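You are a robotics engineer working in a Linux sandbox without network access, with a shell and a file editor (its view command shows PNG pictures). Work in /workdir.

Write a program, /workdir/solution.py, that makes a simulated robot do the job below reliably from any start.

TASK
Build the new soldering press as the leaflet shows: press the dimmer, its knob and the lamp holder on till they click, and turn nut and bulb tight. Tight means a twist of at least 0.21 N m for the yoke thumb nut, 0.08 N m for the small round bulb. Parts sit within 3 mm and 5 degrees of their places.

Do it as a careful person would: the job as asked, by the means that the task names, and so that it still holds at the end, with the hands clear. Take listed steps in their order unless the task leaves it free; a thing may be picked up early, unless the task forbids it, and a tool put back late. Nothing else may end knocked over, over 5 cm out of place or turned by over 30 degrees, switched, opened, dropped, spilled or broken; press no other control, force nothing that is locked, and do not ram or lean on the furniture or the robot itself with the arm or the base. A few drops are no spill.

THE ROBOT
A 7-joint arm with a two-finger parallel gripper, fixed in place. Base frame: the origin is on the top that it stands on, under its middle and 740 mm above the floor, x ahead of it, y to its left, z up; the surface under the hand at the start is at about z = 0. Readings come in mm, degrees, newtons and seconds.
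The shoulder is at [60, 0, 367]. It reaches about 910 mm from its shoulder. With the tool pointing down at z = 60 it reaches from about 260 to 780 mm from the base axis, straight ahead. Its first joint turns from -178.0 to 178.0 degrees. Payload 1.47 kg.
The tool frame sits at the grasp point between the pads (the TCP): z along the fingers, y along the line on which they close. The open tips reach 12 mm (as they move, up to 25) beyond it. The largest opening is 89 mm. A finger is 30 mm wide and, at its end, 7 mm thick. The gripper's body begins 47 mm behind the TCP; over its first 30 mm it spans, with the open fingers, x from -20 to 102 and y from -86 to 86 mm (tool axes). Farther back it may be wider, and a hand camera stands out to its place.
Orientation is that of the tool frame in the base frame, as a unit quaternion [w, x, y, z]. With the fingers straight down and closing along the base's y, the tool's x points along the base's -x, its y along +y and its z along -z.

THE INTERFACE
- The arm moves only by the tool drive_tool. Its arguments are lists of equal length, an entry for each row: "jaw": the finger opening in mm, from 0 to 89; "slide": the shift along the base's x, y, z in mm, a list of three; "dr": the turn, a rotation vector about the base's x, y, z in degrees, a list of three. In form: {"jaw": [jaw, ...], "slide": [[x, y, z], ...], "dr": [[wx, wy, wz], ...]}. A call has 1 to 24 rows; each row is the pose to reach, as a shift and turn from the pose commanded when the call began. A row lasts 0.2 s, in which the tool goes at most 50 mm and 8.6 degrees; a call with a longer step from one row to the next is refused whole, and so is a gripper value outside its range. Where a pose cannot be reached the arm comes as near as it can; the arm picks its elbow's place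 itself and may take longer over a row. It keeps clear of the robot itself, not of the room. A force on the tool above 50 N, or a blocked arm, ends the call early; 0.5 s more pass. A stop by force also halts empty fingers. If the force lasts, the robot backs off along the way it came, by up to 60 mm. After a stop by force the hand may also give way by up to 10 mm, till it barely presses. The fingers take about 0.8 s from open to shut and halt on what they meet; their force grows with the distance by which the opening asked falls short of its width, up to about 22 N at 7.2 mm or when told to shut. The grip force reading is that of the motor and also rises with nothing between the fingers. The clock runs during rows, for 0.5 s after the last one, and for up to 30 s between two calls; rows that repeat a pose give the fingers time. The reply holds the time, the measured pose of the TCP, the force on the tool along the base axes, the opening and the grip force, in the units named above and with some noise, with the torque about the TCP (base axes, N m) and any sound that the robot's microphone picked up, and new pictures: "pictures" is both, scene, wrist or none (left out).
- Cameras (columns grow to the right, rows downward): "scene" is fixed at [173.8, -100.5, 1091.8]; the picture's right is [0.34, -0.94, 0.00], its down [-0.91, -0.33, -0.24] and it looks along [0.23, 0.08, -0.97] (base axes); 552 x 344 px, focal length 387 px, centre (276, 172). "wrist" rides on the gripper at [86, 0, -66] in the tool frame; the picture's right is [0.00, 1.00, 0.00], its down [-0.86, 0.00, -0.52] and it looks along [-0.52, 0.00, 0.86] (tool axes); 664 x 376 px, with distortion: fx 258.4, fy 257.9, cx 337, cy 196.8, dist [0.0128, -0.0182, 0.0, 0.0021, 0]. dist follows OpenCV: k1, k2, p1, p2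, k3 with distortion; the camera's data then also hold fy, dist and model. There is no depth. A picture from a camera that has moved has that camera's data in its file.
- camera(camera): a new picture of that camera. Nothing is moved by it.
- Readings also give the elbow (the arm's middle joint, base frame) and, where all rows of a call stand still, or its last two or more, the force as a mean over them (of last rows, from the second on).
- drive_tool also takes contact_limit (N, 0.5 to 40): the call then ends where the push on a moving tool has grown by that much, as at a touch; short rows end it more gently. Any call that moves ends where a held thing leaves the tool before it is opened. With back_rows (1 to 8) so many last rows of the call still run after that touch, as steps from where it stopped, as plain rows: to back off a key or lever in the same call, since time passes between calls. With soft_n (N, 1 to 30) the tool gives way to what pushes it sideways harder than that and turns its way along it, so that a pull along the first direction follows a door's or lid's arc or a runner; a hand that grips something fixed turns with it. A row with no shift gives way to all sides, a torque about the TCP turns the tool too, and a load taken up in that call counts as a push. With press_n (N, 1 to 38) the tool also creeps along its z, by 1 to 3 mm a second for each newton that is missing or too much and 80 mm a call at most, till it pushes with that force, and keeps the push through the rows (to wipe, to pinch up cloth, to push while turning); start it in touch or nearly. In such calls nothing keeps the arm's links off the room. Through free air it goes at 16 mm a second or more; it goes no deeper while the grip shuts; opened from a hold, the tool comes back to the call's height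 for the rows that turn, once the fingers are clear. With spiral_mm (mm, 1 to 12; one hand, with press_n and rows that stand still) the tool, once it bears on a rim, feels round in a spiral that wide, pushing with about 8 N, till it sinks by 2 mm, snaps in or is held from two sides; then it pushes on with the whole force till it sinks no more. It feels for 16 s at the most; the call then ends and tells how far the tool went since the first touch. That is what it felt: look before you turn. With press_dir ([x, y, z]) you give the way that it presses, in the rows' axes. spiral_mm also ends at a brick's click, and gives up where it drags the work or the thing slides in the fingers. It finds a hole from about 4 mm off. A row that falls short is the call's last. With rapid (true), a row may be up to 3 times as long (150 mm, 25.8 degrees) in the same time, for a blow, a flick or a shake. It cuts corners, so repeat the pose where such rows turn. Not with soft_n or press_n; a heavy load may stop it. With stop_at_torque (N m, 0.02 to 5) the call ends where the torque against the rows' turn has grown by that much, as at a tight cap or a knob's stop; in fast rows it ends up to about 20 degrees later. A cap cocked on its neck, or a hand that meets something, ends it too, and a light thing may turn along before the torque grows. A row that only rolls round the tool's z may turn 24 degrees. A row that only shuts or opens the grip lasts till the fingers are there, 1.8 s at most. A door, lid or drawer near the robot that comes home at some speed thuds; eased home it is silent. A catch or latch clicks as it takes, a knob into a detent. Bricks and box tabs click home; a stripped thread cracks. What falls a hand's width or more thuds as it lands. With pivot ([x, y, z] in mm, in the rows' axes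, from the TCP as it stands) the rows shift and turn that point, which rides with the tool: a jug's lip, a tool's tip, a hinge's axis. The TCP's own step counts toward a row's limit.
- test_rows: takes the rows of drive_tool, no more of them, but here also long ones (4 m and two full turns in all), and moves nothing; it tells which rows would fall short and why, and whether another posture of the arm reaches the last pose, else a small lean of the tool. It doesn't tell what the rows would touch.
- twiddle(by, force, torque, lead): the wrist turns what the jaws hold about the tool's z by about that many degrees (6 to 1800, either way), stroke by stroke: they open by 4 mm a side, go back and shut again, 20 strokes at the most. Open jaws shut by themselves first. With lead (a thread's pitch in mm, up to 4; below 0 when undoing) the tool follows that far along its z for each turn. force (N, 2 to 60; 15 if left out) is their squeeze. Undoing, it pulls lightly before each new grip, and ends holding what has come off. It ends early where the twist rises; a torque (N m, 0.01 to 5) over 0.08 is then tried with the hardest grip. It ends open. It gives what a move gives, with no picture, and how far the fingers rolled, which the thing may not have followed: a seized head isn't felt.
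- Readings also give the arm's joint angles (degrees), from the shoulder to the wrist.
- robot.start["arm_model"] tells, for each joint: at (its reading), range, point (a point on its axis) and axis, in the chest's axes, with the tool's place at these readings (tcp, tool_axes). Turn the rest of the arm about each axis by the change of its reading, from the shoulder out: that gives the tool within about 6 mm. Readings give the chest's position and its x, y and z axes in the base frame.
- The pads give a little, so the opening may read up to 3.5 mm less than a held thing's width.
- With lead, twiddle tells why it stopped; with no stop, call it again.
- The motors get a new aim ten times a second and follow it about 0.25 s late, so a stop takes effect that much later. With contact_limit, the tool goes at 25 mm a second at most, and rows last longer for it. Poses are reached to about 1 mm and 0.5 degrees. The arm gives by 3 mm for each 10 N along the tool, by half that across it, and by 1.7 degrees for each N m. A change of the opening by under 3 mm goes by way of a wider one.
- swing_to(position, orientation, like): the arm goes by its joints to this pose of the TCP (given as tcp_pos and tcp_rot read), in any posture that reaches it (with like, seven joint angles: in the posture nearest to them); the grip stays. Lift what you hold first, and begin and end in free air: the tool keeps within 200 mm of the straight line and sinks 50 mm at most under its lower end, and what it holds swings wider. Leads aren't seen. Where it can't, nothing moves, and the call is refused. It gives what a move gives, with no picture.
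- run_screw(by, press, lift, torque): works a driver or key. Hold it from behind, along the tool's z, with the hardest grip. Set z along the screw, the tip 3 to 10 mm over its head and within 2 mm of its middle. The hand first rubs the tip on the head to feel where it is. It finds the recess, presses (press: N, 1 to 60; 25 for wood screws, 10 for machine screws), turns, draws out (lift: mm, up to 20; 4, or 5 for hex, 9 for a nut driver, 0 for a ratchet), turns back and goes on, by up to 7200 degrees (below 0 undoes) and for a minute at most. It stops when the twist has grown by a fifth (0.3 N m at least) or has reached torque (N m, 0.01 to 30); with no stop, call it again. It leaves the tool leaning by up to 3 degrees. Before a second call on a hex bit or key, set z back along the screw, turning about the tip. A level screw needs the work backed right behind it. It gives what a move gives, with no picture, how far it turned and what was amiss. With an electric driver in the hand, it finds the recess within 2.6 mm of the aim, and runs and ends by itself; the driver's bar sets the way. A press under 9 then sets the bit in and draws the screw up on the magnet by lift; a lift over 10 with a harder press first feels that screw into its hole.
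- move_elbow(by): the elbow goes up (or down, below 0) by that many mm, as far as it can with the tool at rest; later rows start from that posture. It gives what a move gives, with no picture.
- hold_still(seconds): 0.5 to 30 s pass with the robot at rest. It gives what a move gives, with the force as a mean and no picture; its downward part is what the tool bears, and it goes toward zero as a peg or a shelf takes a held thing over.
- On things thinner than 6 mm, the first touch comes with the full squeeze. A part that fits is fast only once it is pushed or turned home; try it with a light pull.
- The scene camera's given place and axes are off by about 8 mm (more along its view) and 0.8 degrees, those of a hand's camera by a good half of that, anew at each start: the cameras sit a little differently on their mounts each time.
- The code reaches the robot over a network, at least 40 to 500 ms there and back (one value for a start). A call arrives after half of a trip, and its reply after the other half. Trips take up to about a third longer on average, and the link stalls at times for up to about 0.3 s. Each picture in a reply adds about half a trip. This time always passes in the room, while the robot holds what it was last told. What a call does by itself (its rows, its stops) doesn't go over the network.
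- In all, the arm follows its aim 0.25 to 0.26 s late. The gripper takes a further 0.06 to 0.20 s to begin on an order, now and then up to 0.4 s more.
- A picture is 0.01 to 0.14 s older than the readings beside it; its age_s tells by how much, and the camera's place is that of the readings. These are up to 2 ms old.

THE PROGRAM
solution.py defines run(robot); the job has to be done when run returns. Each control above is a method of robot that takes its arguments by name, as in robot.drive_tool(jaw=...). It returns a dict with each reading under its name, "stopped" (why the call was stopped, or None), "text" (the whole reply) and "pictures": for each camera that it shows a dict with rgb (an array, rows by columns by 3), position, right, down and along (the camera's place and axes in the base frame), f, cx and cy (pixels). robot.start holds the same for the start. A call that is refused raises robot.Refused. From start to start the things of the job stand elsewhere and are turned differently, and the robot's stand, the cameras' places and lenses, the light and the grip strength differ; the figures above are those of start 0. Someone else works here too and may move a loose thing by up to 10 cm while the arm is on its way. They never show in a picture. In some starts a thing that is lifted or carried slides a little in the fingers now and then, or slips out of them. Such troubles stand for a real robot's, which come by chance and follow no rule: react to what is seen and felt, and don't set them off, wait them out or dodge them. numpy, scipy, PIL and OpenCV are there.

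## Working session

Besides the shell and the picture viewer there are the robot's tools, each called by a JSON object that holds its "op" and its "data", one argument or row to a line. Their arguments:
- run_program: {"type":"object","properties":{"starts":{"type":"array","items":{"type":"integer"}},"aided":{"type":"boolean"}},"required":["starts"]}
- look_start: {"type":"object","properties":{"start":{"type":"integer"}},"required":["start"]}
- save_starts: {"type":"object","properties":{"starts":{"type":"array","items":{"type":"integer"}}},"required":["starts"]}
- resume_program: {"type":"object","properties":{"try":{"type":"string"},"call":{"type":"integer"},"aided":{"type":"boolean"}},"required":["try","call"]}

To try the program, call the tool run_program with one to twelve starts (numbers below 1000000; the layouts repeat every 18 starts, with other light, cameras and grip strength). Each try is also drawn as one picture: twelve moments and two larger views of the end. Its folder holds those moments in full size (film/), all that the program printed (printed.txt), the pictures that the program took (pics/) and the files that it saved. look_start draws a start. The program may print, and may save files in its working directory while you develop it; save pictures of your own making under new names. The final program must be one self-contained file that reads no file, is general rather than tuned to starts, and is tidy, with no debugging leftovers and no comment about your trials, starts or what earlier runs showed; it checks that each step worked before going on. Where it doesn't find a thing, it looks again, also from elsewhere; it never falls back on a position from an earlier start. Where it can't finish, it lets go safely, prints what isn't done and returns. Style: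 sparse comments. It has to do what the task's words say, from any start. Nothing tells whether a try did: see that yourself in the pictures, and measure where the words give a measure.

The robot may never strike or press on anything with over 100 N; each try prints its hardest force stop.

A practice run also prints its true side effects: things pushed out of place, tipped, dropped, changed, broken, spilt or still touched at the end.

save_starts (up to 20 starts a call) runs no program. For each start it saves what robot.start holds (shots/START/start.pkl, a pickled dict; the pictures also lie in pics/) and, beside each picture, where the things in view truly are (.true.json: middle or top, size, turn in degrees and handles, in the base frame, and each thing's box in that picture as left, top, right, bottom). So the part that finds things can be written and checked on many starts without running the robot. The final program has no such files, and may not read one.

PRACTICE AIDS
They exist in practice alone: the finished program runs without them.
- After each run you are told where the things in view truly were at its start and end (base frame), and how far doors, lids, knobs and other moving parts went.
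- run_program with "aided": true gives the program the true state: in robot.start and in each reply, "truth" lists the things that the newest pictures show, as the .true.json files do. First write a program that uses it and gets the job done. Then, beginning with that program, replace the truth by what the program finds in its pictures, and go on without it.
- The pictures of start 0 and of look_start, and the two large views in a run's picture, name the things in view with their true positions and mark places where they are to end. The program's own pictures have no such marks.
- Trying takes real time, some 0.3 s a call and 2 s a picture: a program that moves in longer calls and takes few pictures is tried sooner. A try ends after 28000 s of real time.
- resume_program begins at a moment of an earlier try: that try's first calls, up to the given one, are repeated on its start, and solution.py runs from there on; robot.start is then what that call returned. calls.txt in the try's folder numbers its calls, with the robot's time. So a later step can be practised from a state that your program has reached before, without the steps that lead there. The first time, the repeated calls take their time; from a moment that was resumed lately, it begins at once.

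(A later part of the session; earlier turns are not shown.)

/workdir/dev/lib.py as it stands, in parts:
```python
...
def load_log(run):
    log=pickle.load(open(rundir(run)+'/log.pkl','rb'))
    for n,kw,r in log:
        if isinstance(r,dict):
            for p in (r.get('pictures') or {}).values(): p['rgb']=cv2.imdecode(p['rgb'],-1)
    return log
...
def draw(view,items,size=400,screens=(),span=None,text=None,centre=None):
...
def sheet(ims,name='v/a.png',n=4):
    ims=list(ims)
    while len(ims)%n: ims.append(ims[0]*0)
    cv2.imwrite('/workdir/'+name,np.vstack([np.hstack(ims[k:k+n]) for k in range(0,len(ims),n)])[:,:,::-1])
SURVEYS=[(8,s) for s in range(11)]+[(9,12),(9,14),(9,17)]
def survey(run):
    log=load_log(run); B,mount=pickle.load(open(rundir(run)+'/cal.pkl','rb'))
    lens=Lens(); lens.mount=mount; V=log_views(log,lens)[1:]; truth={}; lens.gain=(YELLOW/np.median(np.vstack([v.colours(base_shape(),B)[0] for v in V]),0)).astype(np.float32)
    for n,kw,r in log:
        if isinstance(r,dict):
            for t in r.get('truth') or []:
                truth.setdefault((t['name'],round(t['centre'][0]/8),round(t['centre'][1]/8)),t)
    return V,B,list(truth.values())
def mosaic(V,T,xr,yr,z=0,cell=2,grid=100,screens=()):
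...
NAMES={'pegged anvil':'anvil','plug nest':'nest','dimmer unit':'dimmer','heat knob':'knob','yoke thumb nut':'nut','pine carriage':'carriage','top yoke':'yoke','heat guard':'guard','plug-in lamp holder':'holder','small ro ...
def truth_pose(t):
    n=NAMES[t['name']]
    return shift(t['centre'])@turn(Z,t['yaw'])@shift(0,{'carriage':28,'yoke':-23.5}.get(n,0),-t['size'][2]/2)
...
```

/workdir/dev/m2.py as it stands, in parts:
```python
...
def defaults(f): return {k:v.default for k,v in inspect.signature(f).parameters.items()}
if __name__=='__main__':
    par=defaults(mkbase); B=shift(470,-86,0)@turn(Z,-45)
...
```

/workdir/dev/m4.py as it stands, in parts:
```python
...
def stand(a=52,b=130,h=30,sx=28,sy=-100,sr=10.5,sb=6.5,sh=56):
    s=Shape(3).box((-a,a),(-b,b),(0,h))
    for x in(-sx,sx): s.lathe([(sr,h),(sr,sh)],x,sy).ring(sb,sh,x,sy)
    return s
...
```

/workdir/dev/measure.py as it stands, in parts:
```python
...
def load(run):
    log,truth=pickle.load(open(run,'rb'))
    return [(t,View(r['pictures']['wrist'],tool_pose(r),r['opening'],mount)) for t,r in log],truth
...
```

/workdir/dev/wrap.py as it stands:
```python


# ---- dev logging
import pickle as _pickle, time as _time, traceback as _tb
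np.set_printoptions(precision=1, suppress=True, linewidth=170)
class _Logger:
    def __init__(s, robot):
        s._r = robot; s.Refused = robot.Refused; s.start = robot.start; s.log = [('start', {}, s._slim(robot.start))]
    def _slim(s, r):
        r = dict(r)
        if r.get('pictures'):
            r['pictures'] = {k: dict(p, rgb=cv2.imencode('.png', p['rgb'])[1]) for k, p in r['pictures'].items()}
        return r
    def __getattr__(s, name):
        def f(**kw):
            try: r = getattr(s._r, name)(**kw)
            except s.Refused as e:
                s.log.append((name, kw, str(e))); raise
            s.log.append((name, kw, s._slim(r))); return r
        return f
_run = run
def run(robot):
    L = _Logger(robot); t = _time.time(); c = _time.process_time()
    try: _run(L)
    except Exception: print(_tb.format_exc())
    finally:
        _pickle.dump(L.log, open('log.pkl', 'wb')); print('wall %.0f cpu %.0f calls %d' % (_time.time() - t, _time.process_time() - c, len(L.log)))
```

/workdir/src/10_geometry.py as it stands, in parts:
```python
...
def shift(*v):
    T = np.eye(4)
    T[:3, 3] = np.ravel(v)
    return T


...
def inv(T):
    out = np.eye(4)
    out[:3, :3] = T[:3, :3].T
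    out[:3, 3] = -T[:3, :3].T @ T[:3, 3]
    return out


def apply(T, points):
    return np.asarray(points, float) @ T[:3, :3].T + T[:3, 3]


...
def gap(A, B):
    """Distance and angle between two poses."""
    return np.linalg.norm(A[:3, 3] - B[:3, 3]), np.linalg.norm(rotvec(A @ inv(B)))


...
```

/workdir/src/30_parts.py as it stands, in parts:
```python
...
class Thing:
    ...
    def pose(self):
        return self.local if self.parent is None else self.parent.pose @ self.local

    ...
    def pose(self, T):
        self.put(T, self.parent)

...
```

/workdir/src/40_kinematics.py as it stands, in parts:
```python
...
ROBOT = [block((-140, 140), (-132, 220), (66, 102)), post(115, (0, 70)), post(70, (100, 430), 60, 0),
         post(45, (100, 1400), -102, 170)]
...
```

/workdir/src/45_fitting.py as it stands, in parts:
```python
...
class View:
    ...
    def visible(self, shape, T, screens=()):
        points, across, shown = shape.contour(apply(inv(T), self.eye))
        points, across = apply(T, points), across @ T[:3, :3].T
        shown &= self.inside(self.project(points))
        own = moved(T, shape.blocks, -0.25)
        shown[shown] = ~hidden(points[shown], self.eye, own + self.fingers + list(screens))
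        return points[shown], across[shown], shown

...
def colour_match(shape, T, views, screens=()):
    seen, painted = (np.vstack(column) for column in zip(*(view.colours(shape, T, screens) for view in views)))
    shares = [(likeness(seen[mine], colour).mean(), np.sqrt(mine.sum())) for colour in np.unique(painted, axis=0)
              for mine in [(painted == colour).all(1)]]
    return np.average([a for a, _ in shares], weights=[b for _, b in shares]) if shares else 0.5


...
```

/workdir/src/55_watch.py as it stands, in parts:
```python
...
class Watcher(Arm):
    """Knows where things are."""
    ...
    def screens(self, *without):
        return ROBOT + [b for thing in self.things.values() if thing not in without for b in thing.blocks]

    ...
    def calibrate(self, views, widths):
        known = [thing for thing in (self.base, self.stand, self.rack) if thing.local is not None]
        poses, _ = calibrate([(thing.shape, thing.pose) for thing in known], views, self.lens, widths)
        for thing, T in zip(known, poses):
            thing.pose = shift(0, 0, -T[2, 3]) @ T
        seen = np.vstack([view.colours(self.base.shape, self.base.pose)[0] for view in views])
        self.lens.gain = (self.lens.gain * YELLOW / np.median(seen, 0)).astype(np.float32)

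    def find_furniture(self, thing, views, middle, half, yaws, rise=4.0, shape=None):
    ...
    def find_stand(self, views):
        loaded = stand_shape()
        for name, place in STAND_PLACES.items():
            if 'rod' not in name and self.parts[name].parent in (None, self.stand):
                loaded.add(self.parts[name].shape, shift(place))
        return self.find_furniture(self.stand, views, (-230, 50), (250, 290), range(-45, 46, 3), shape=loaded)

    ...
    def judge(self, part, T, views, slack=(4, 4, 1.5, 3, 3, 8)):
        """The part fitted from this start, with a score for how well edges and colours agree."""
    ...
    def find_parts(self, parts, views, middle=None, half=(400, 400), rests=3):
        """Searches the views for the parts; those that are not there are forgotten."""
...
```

```bash
cd /workdir && python - <<'E'
exec(open('dev/lib.py').read())
log=load_log((9,12))
for n,kw,r in log[:5]:
    print(n,{k:(v if k not in('slide','dr','jaw') else len(v)) for k,v in kw.items()})
    if isinstance(r,dict): print({k:(v if k not in ('pictures','truth','arm_model') else type(v)) for k,v in r.items()})
for n,kw,r in log:
    if isinstance(r,dict) and r.get('truth'):
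        for t in r['truth']: print({k:v for k,v in t.items() if k!='box'})
        break
E
```

```text
start {}
{'stopped': None, 'text': 't: 0.0\ntcp_pos: [359.8, -222.9, 320.2]\ntcp_rot: [0.0, 0.0, 1.0, 0.0]\nft_force: [0.5, 0.5, 0.2]\nft_torque: [0.04, -0.01, -0.04]\nopening: 88.8\ngrasp_force: 0.0\njoint angles: [-53.1, -18.7, 15.1, 136.4, 5.4, 61.8, 138.7]\nelbow: [44.4, 45.4, 662.7]\nchest position: [-0.1, -0.0, 366.9]\nchest axes: [[1.0, 0.0, 0.0], [0.0, 1.0, 0.0], [0.0, 0.0, 1.0]]', 't': 0.0, 'tcp_pos': [359.8, -222.9, 320.2], 'tcp_rot': [0.0, 0.0, 1.0, 0.0], 'ft_force': [0.5, 0.5, 0.2], 'ft_torque': [0.04, -0.01, -0.04], 'opening': 88.8, 'grasp_force': 0.0, 'joint angles': [-53.1, -18.7, 15.1, 136.4, 5.4, 61.8, 138.7], 'elbow': [44.4, 45.4, 662.7], 'chest position': [-0.1, -0.0, 366.9], 'chest axes': [[1.0, 0.0, 0.0], [0.0, 1.0, 0.0], [0.0, 0.0, 1.0]], 'truth': <class 'list'>, 'pictures': <class 'dict'>, 'arm_model': <class 'dict'>}
drive_tool {'jaw': 3, 'slide': 3, 'dr': 3}
{'stopped': None, 'text': "t: 1.3\ntcp_pos: [360.7, -221.9, 399.7]\ntcp_rot: [0.001, 0.0, 1.0, -0.001]\nft_force: [-1.0, 0.7, 0.2]\nft_torque: [0.05, 0.01, 0.02]\nopening: 88.8\ngrasp_force: 0.0\njoint angles: [-52.9, -21.2, 13.9, 125.4, 5.1, 75.3, 138.8]\nelbow: [34.2, 51.7, 657.1]\njoints allow a turn about the tool's z of: [40.0, -330.0]\nchest position: [-0.1, -0.0, 366.9]\nchest axes: [[1.0, 0.0, 0.0], [0.0, 1.0, 0.0], [0.0, 0.0, 1.0]]", 't': 1.3, 'tcp_pos': [360.7, -221.9, 399.7], 'tcp_rot': [0.001, 0.0, 1.0, -0.001], 'ft_force': [-1.0, 0.7, 0.2], 'ft_torque': [0.05, 0.01, 0.02], 'opening': 88.8, 'grasp_force': 0.0, 'joint angles': [-52.9, -21.2, 13.9, 125.4, 5.1, 75.3, 138.8], 'elbow': [34.2, 51.7, 657.1], "joints allow a turn about the tool's z of": [40.0, -330.0], 'chest position':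 [-0.1, -0.0, 366.9], 'chest axes': [[1.0, 0.0, 0.0], [0.0, 1.0, 0.0], [0.0, 0.0, 1.0]], 'truth': <class 'list'>, 'pictures': <class 'dict'>}
drive_tool {'jaw': 24, 'slide': 24, 'dr': 24}
{'stopped': None, 'text': "t: 6.8\ntcp_pos: [425.6, -77.2, 361.6]\ntcp_rot: [-0.005, 0.944, -0.228, 0.239]\nft_force: [0.2, 0.5, -1.2]\nft_torque: [0.02, -0.03, 0.02]\nopening: 88.8\ngrasp_force: 0.1\njoint angles: [-10.3, -40.4, -1.5, 156.2, -2.0, 36.6, 16.7]\nelbow: [-86.5, 23.1, 624.1]\njoints allow a turn about the tool's z of: [180.0, -240.0]\nchest position: [-0.1, -0.0, 366.9]\nchest axes: [[1.0, 0.0, 0.0], [0.0, 1.0, 0.0], [0.0, 0.0, 1.0]]", 't': 6.8, 'tcp_pos': [425.6, -77.2, 361.6], 'tcp_rot': [-0.005, 0.944, -0.228, 0.239], 'ft_force': [0.2, 0.5, -1.2], 'ft_torque': [0.02, -0.03, 0.02], 'opening': 88.8, 'grasp_force': 0.1, 'joint angles': [-10.3, -40.4, -1.5, 156.2, -2.0, 36.6, 16.7], 'elbow': [-86.5, 23.1, 624.1], "joints allow a turn about the tool's z of": [180.0, -240.0], 'chest position': [-0.1, -0.0, 366.9], 'chest axes': [[1.0, 0.0, 0.0], [0.0, 1.0, 0.0], [0.0, 0.0, 1.0]], 'truth': <class 'list'>, 'pictures': <class 'dict'>}
drive_tool {'jaw': 4, 'slide': 4, 'dr': 4}
{'stopped': None, 'text': "t: 8.4\ntcp_pos: [426.8, -57.7, 358.2]\ntcp_rot: [0.021, 0.96, -0.073, 0.27]\nft_force: [0.6, -0.4, -0.3]\nft_torque: [-0.02, 0.0, -0.02]\nopening: 88.8\ngrasp_force: 0.1\njoint angles: [-5.1, -43.3, -4.1, 160.3, -5.3, 31.5, 3.6]\nelbow: [-101.3, 12.5, 616.6]\njoints allow a turn about the tool's z of: [200.0, -220.0]\nchest position: [-0.1, -0.0, 366.9]\nchest axes: [[1.0, 0.0, 0.0], [0.0, 1.0, 0.0], [0.0, 0.0, 1.0]]", 't': 8.4, 'tcp_pos': [426.8, -57.7, 358.2], 'tcp_rot': [0.021, 0.96, -0.073, 0.27], 'ft_force': [0.6, -0.4, -0.3], 'ft_torque': [-0.02, 0.0, -0.02], 'opening': 88.8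, 'grasp_force': 0.1, 'joint angles': [-5.1, -43.3, -4.1, 160.3, -5.3, 31.5, 3.6], 'elbow': [-101.3, 12.5, 616.6], "joints allow a turn about the tool's z of": [200.0, -220.0], 'chest position': [-0.1, -0.0, 366.9], 'chest axes': [[1.0, 0.0, 0.0], [0.0, 1.0, 0.0], [0.0, 0.0, 1.0]], 'truth': <class 'list'>, 'pictures': <class 'dict'>}
drive_tool {'jaw': 2, 'slide': 2, 'dr': 2}
{'stopped': None, 'text': "t: 9.5\ntcp_pos: [426.8, -57.8, 358.3]\ntcp_rot: [0.021, 0.96, -0.074, 0.27]\nft_force: [0.9, 0.0, -0.5]\nmean force: [0.02, 0.02, 0.0]\nft_torque: [0.02, 0.0, 0.01]\nopening: 88.8\ngrasp_force: 0.0\njoint angles: [-5.1, -43.3, -4.1, 160.3, -5.3, 31.5, 3.7]\nelbow: [-101.3, 12.5, 616.6]\njoints allow a turn about the tool's z of: [200.0, -220.0]\nchest position: [-0.1, -0.0, 366.9]\nchest axes: [[1.0, 0.0, 0.0], [0.0, 1.0, 0.0], [0.0, 0.0, 1.0]]", 't': 9.5, 'tcp_pos': [426.8, -57.8, 358.3], 'tcp_rot': [0.021, 0.96, -0.074, 0.27], 'ft_force': [0.9, 0.0, -0.5], 'mean force': [0.02, 0.02, 0.0], 'ft_torque': [0.02, 0.0, 0.01], 'opening': 88.8, 'grasp_force': 0.0, 'joint angles': [-5.1, -43.3, -4.1, 160.3, -5.3, 31.5, 3.7], 'elbow': [-101.3, 12.5, 616.6], "joints allow a turn about the tool's z of": [200.0, -220.0], 'chest position': [-0.1, -0.0, 366.9], 'chest axes': [[1.0, 0.0, 0.0], [0.0, 1.0, 0.0], [0.0, 0.0, 1.0]], 'truth': <class 'list'>, 'pictures': <class 'dict'>}
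{'name': 'pegged anvil', 'centre': [277.0, -183.0, 19.0], 'size': [40.0, 30.0, 38.0], 'yaw': 61.0, 'tilt': 0, 'foot_top_z': [0.0, 38.0]}
{'name': 'plug nest', 'centre': [509.0, 103.0, 6.0], 'size': [40.0, 26.0, 12.0], 'yaw': -14.0, 'tilt': 0, 'foot_top_z': [0.0, 12.0]}
{'name': 'guide rod', 'centre': [338.0, 152.0, 103.0], 'size': [12.0, 12.0, 197.0], 'yaw': -36.0, 'tilt': 0, 'foot_top_z': [4.0, 201.0]}
{'name': 'nylon spacer', 'centre': [265.0, 50.0, 43.0], 'size': [21.0, 21.0, 26.0], 'yaw': -36.0, 'tilt': 0, 'foot_top_z': [30.0, 56.0]}
{'name': 'return spring', 'centre': [300.0, 99.0, 50.0], 'size': [19.0, 19.0, 40.0], 'yaw': -36.0, 'tilt': 0, 'foot_top_z': [30.0, 70.0]}
{'name': 'guide rod', 'centre': [384.0, 119.0, 103.0], 'size': [12.0, 12.0, 197.0], 'yaw': -36.0, 'tilt': 0, 'foot_top_z': [4.0, 201.0]}
{'name': 'nylon spacer', 'centre': [311.0, 17.0, 43.0], 'size': [21.0, 21.0, 26.0], 'yaw': -36.0, 'tilt': 0, 'foot_top_z': [30.0, 56.0]}
{'name': 'return spring', 'centre': [346.0, 66.0, 50.0], 'size': [19.0, 19.0, 40.0], 'yaw': -36.0, 'tilt': 0, 'foot_top_z': [30.0, 70.0]}
{'name': 'pine carriage', 'centre': [609.0, 6.0, 17.0], 'size': [116.0, 84.0, 34.0], 'yaw': 160.0, 'tilt': 0, 'foot_top_z': [0.0, 34.0]}
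{'name': 'top yoke', 'centre': [440.0, -260.0, 6.0], 'size': [112.0, 73.0, 12.0], 'yaw': 127.0, 'tilt': 0, 'foot_top_z': [0.0, 12.0]}
{'name': 'heat guard', 'centre': [677.0, -70.0, 16.0], 'size': [40.0, 40.0, 32.0], 'yaw': 131.0, 'tilt': 0, 'foot_top_z': [0.0, 32.0]}
{'name': 'press iron', 'centre': [405.0, 196.0, 138.0], 'size': [27.0, 27.0, 204.0], 'yaw': -36.0, 'tilt': 0, 'foot_top_z': [36.0, 240.0]}
{'name': 'yoke thumb nut', 'centre': [377.0, -177.0, 8.0], 'size': [30.0, 30.0, 16.0], 'yaw': 147.0, 'tilt': 0, 'foot_top_z': [0.0, 16.0]}
{'name': 'dimmer unit', 'centre': [495.0, -377.0, 16.0], 'size': [30.0, 54.0, 32.0], 'yaw': -116.0, 'tilt': 0, 'foot_top_z': [0.0, 32.0]}
{'name': 'heat knob', 'centre': [583.0, -245.0, 9.0], 'size': [22.0, 22.0, 18.0], 'yaw': 30.0, 'tilt': 0, 'foot_top_z': [0.0, 18.0]}
{'name': 'plug-in lamp holder', 'centre': [634.0, -146.0, 21.0], 'size': [36.0, 36.0, 42.0], 'yaw': -28.0, 'tilt': 0, 'foot_top_z': [0.0, 42.0]}
```

View /workdir/v/leaf2.png

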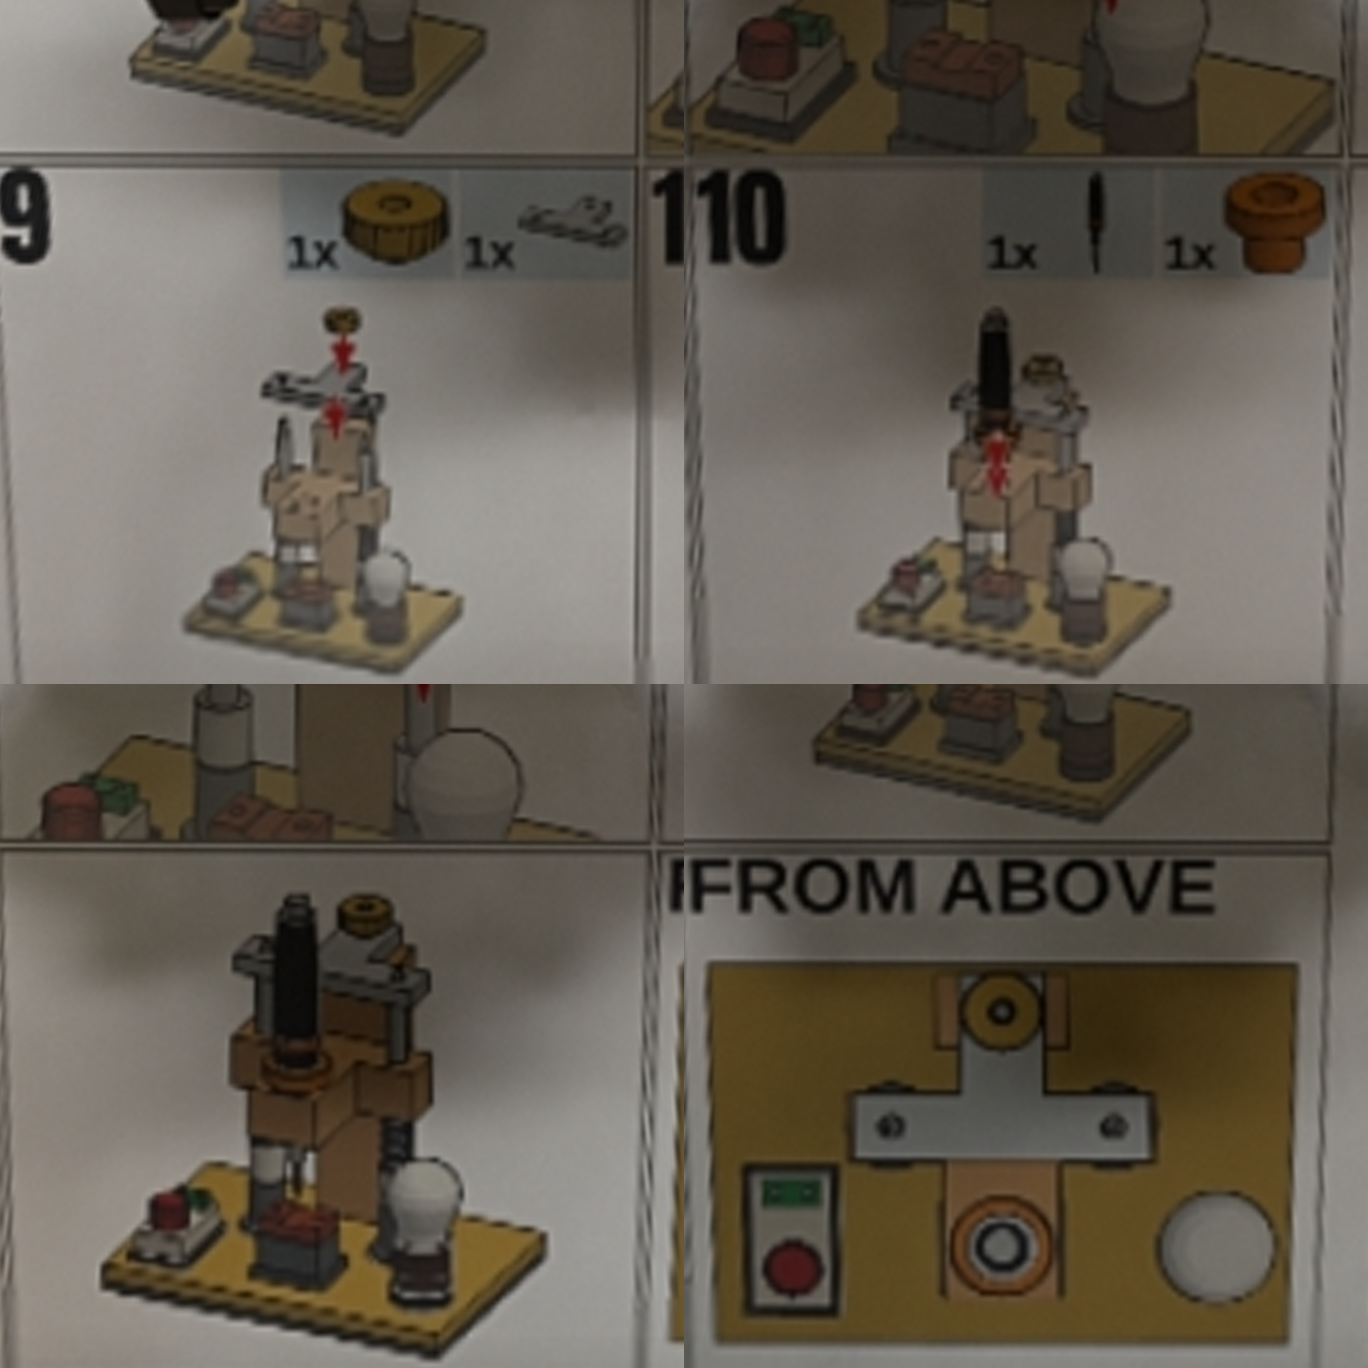

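View /workdir/v/leaf1.png

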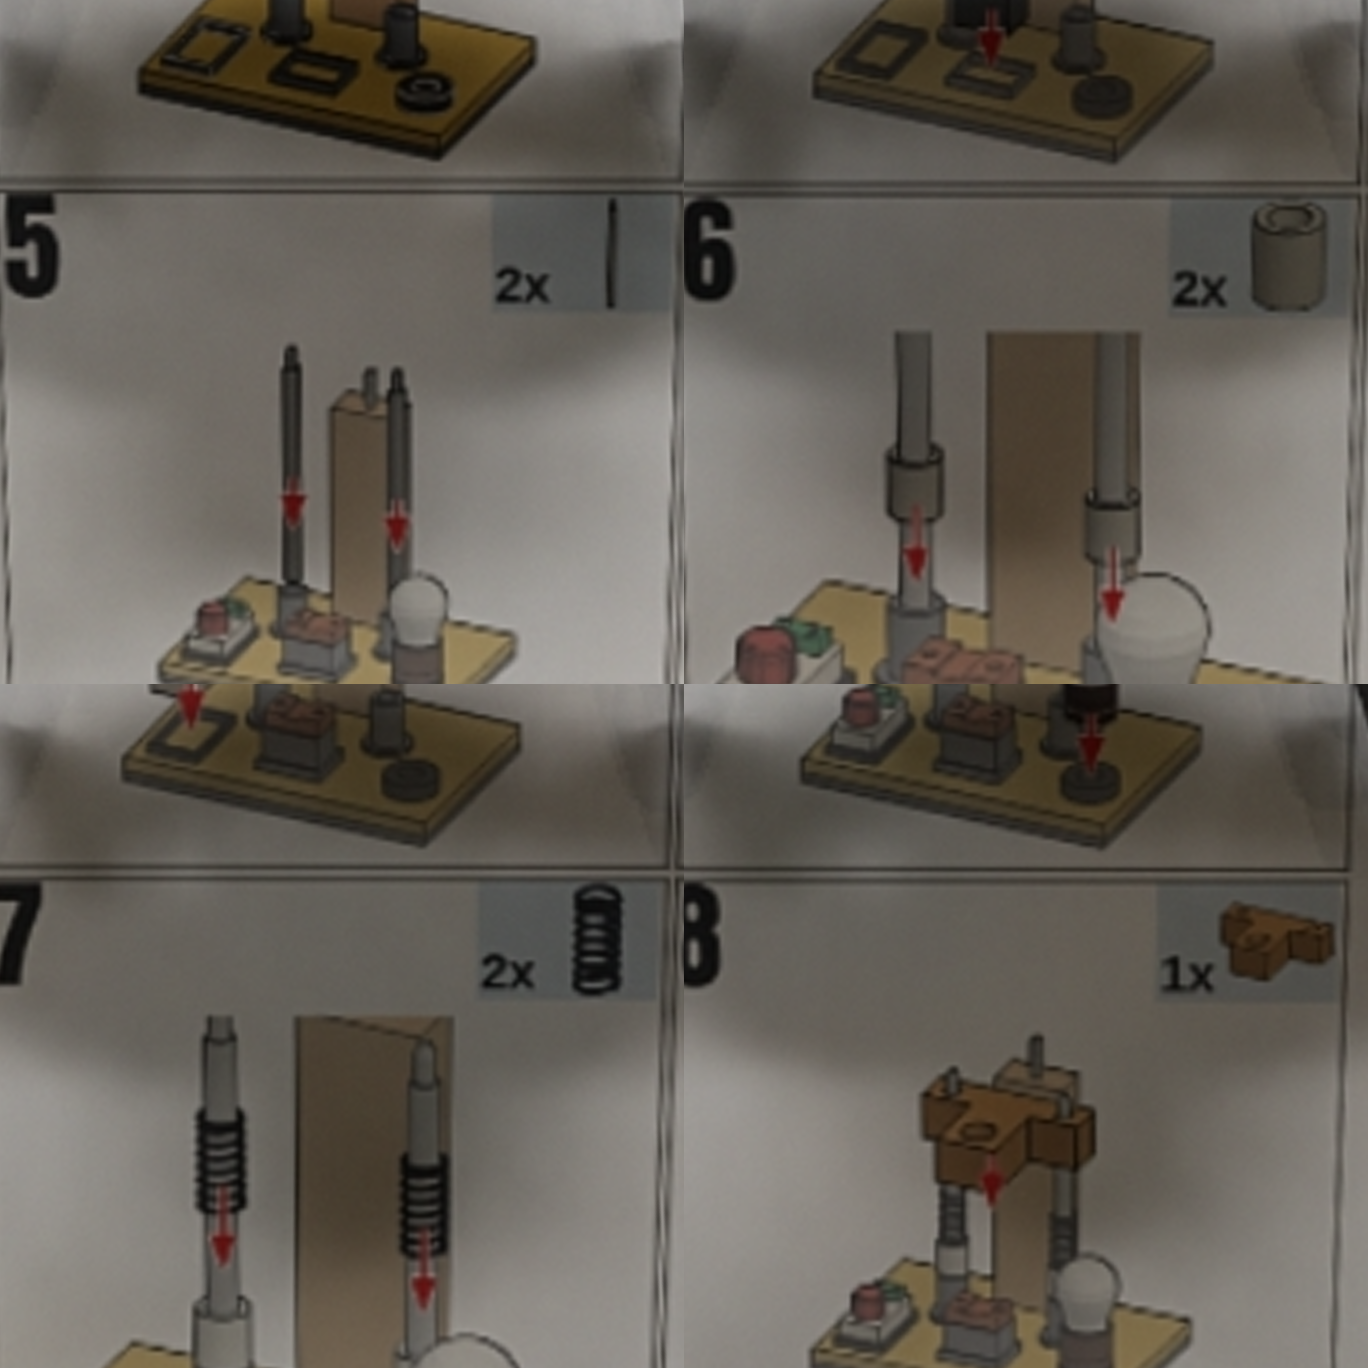

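```bash
cd /workdir && python - <<'E'
exec(open('dev/lib.py').read())
ims=[]
for run in [(9,12),(8,5),(8,8),(8,6)]:
    V,B,T=survey(run); ims.append(mosaic(V[:7],B,(-380,420),(-300,420),z=10,cell=1.4,screens=ROBOT))
sheet(ims,n=2)
E
```

```text
(no output)
```

View /workdir/v/a.png

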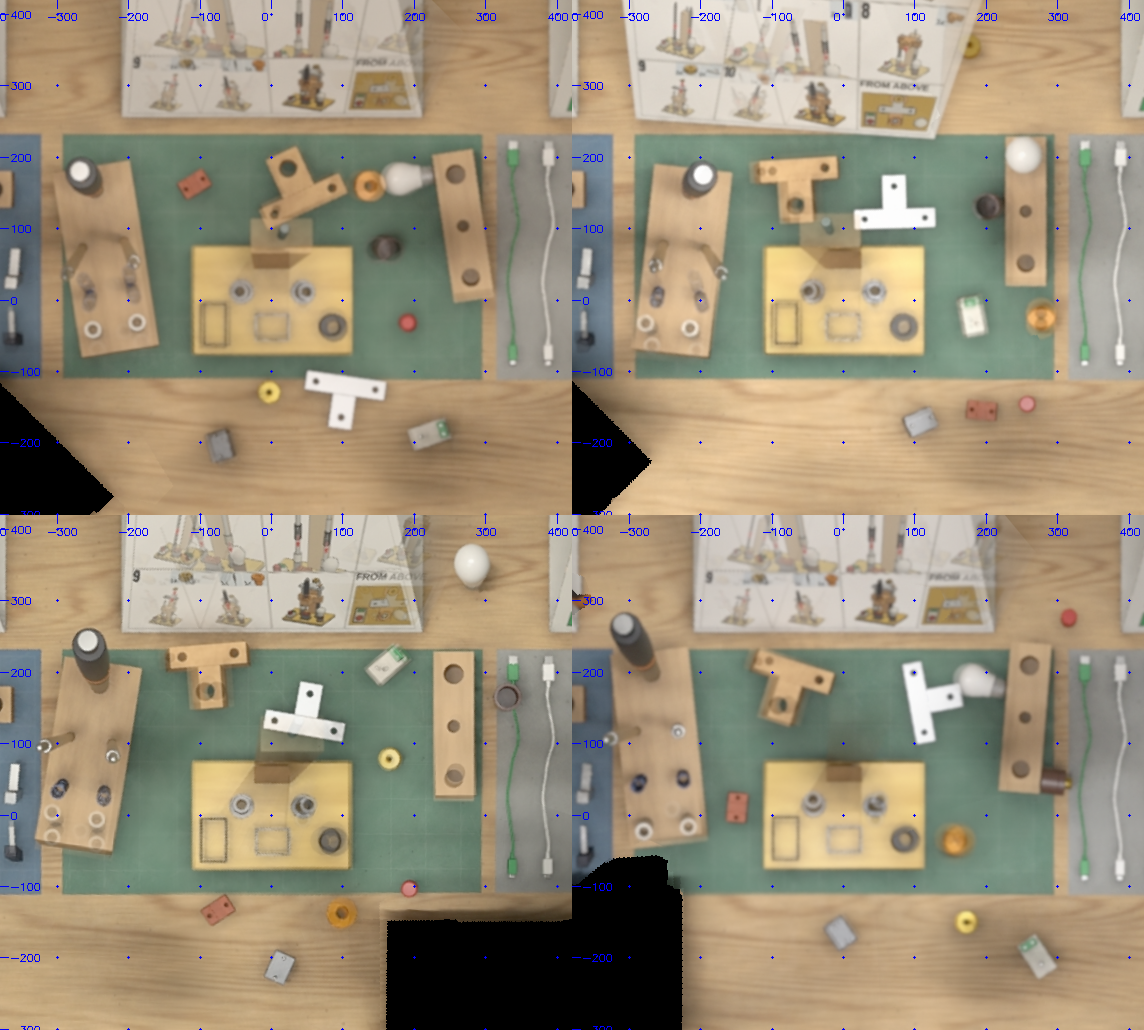

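```bash
cd /workdir
cat > dev/t10.py <<'E'
exec(open('dev/lib.py').read())
np.set_printoptions(precision=0)
def note(*a): pass
class R: start=dict(tcp_rot=[0,0,1,0],tcp_pos=[400,0,300],ft_force=[0,0,0])
def world(run):
    V,B,T=survey(run); truth={NAMES[t['name']]:t for t in T}
    w=Watcher(R); w.lens=V[0].lens; w.base.pose=B; views=V[:7]
    w.find_furniture(w.rack, views, (250, 60), (250, 300), range(0, 360, 3)),w.find_furniture(w.leaflet, views, (0, 330), (400, 330), np.arange(-21, 22, 1.5), 268 / 12),w.find_stand(views)
    for name, place in STAND_PLACES.items(): w.parts[name].put(w.stand.pose @ shift(place), w.stand)
    w.calibrate(views,(2,1))
    return w,views,truth
if __name__=='__main__':
  for run in [SURVEYS[int(a)] for a in sys.argv[1:]]:
    w,views,truth=world(run)
    for n in RACK_PLACES:
        p=w.parts[n]; T=w.rack.pose@shift(RACK_PLACES[n]); f=w.judge(p,T,views)
        print(run,n,'rack: score %.2f sup %.2f n %d col %.2f'%(f.score,f.support,f.count,colour_match(p.shape,f.pose,views,w.screens(p))),gap(f.pose,T),end=' ')
        if n in truth and truth[n]['tilt']==0:
            f=w.judge(p,truth_pose(truth[n]),views); print('true: score %.2f sup %.2f n %d col %.2f'%(f.score,f.support,f.count,colour_match(p.shape,f.pose,views,w.screens(p))),end='')
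        print()
E
python dev/t10.py 5 7 8 | sed 's/np.float64//g' | cut -c1-200; python - <<'E'
import json,glob
for s in (15,10,17):
    for f in glob.glob(f'/workdir/shots/{s}/pics/*.true.json'):
        d=json.load(open(f)); d=d if isinstance(d,list) else d.get('things',d)
        for t in d:
            if 'guard' in t['name'] or 'holder' in t['name']: print(s,{k:v for k,v in t.items() if k!='box'})
E
```

```text
(8, 5) guard rack: score 0.14 sup 0.14 n 483 col 0.00 ((5.942152569325682), (0.5684856994741297)) true: score 0.95 sup 0.64 n 810 col 0.63
(8, 5) holder rack: score 0.14 sup 0.08 n 697 col 0.13 ((12.483814420025315), (6.189466271569202)) true: score 0.66 sup 0.47 n 724 col 0.38
(8, 5) bulb rack: score 0.18 sup 0.15 n 386 col 0.06 ((5.383654556317121), (6.513740714245489)) 
(8, 7) guard rack: score 0.15 sup 0.13 n 468 col 0.03 ((9.163514362608279), (4.975515014456781)) true: score 0.81 sup 0.61 n 296 col 0.40
(8, 7) holder rack: score 0.18 sup 0.12 n 391 col 0.12 ((9.84783152923789), (1.654121692535832)) true: score 0.89 sup 0.69 n 695 col 0.39
(8, 7) bulb rack: score 0.14 sup 0.13 n 150 col 0.01 ((3.736857198523696), (1.310347074583639)) true: score 1.13 sup 0.67 n 139 col 0.93
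(8, 8) guard rack: score 0.16 sup 0.13 n 200 col 0.05 ((7.405319639810357), (1.2032786020321817)) true: score 0.95 sup 0.66 n 631 col 0.58
(8, 8) holder rack: score 0.15 sup 0.12 n 370 col 0.08 ((12.232151870376532), (9.292429910925222)) true: score 0.95 sup 0.70 n 250 col 0.49
(8, 8) bulb rack: score 0.14 sup 0.13 n 256 col 0.01 ((3.0299976690736017), (1.439101806099304)) 
15 {'name': 'heat guard', 'centre': [221.0, -282.0, 24.0], 'size': [40.0, 40.0, 32.0], 'yaw': -176.0, 'tilt': 0, 'foot_top_z': [8.0, 40.0]}
15 {'name': 'plug-in lamp holder', 'centre': [276.0, -392.0, 21.0], 'size': [36.0, 36.0, 42.0], 'yaw': -152.0, 'tilt': 0, 'foot_top_z': [0.0, 42.0]}
15 {'name': 'heat guard', 'centre': [221.0, -282.0, 24.0], 'size': [40.0, 40.0, 32.0], 'yaw': -176.0, 'tilt': 0, 'foot_top_z': [8.0, 40.0]}
15 {'name': 'plug-in lamp holder', 'centre': [276.0, -392.0, 21.0], 'size': [36.0, 36.0, 42.0], 'yaw': -152.0, 'tilt': 0, 'foot_top_z': [0.0, 42.0]}
10 {'name': 'heat guard', 'centre': [152.0, -271.0, 16.0], 'size': [40.0, 40.0, 32.0], 'yaw': -123.0, 'tilt': 67, 'foot_top_z': [-12.0, 45.0]}
10 {'name': 'plug-in lamp holder', 'centre': [370.0, -368.0, 18.0], 'size': [36.0, 36.0, 42.0], 'yaw': 0.0, 'tilt': 90, 'foot_top_z': [-3.0, 39.0]}
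10 {'name': 'heat guard', 'centre': [152.0, -271.0, 16.0], 'size': [40.0, 40.0, 32.0], 'yaw': -123.0, 'tilt': 67, 'foot_top_z': [-12.0, 45.0]}
10 {'name': 'plug-in lamp holder', 'centre': [370.0, -368.0, 18.0], 'size': [36.0, 36.0, 42.0], 'yaw': 0.0, 'tilt': 90, 'foot_top_z': [-3.0, 39.0]}
17 {'name': 'heat guard', 'centre': [653.0, -368.0, 19.0], 'size': [40.0, 40.0, 32.0], 'yaw': -112.0, 'tilt': 90, 'foot_top_z': [-9.0, 48.0]}
17 {'name': 'plug-in lamp holder', 'centre': [590.0, -286.0, 21.0], 'size': [36.0, 36.0, 42.0], 'yaw': -99.0, 'tilt': 0, 'foot_top_z': [0.0, 42.0]}
17 {'name': 'heat guard', 'centre': [653.0, -368.0, 19.0], 'size': [40.0, 40.0, 32.0], 'yaw': -112.0, 'tilt': 90, 'foot_top_z': [-9.0, 48.0]}
17 {'name': 'plug-in lamp holder', 'centre': [590.0, -286.0, 21.0], 'size': [36.0, 36.0, 42.0], 'yaw': -99.0, 'tilt': 0, 'foot_top_z': [0.0, 42.0]}
```

```bash
cd /workdir && cat > dev/t11.py <<'E'
exec(open('dev/t10.py').read().split("if __name__")[0])
ims=[]
for run in [SURVEYS[int(a)] for a in sys.argv[1:]]:
    w,views,truth=world(run)
    w.find_parts([p for p in w.parts.values() if p.local is None],views); out=[]
    pickle.dump((w.lens.mount,w.lens.gain,{n:t.pose for n,t in w.things.items()}),open('v/world%d.pkl'%run[1],'wb'))
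    for n,p in w.parts.items():
        if n in STAND_PLACES and n!='iron': continue
        if p.local is None: out.append(n+' LOST'); continue
        f=w.judge(p,p.pose,views); e=np.linalg.norm(p.middle-truth[n]['centre']) if n in truth else -1
        if e>3 or f.score<.75:
            out.append('%s e=%.0f %.2f sup %.2f n %d at %s up %.2f true %s'%(n,e,f.score,f.support,f.count,apply(inv(w.base.pose),p.middle),p.pose[2,2],apply(inv(w.base.pose),truth[n]['centre']) if n in truth else ''))
            v=max(views,key=lambda v:len(v.visible(p.shape,p.pose,w.screens(p))[0])); ims.append(draw(v,[(p.shape,p.pose)],250,span=70,text='%d %s'%(run[1],n)))
    print(run[1],'|'.join(out))
if ims: sheet(ims,'v/b%s.png'%sys.argv[1],5)
E
python dev/t11.py 0 1 2 3 4 5 6 > /tmp/a.txt & python dev/t11.py 7 8 9 10 11 12 13; wait; cat /tmp/a.txt
```

```text
7 holder e=175 1.03 sup 0.78 n 243 at [-42.  12.  12.] up -1.00 true [ 98. 116.  21.]|bulb e=3 1.13 sup 0.67 n 150 at [320. 283.  34.] up 1.00 true [319. 284.  37.]
8 holder e=324 1.06 sup 0.81 n 203 at [42. 12. 12.] up -1.00 true [328. 163.  21.]
9 
10 holder e=153 0.86 sup 0.76 n 145 at [-42.  12.  13.] up -1.00 true [85. 97. 18.]|guard e=1 0.69 sup 0.48 n 360 at [302.   0.  17.] up 0.36 true [303.  -0.  16.]
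12 holder e=131 0.84 sup 0.66 n 213 at [42. 13. 13.] up -1.00 true [157.  74.  21.]
14 
17 holder e=274 0.96 sup 0.78 n 190 at [-42.  12.  13.] up -1.00 true [224. -54.  21.]|guard e=488 0.83 sup 0.72 n 89 at [-98. 174.  17.] up -0.08 true [326. -67.  19.]
0 bulb e=6 0.98 sup 0.53 n 300 at [304. 296.  31.] up 1.00 true [305. 297.  37.]
1 
2 holder e=447 0.89 sup 0.74 n 121 at [-42.  12.  14.] up -1.00 true [323. 271.  18.]
3 
4 
5 holder e=201 0.99 sup 0.74 n 264 at [42. 13. 11.] up -1.00 true [204. 132.  21.]|nut e=1 0.66 sup 0.47 n 351 at [176. 354.   8.] up 1.00 true [175. 354.   8.]
6 holder e=13 0.85 sup 0.45 n 402 at [286.  50.  19.] up -0.03 true [299.  49.  18.]
```

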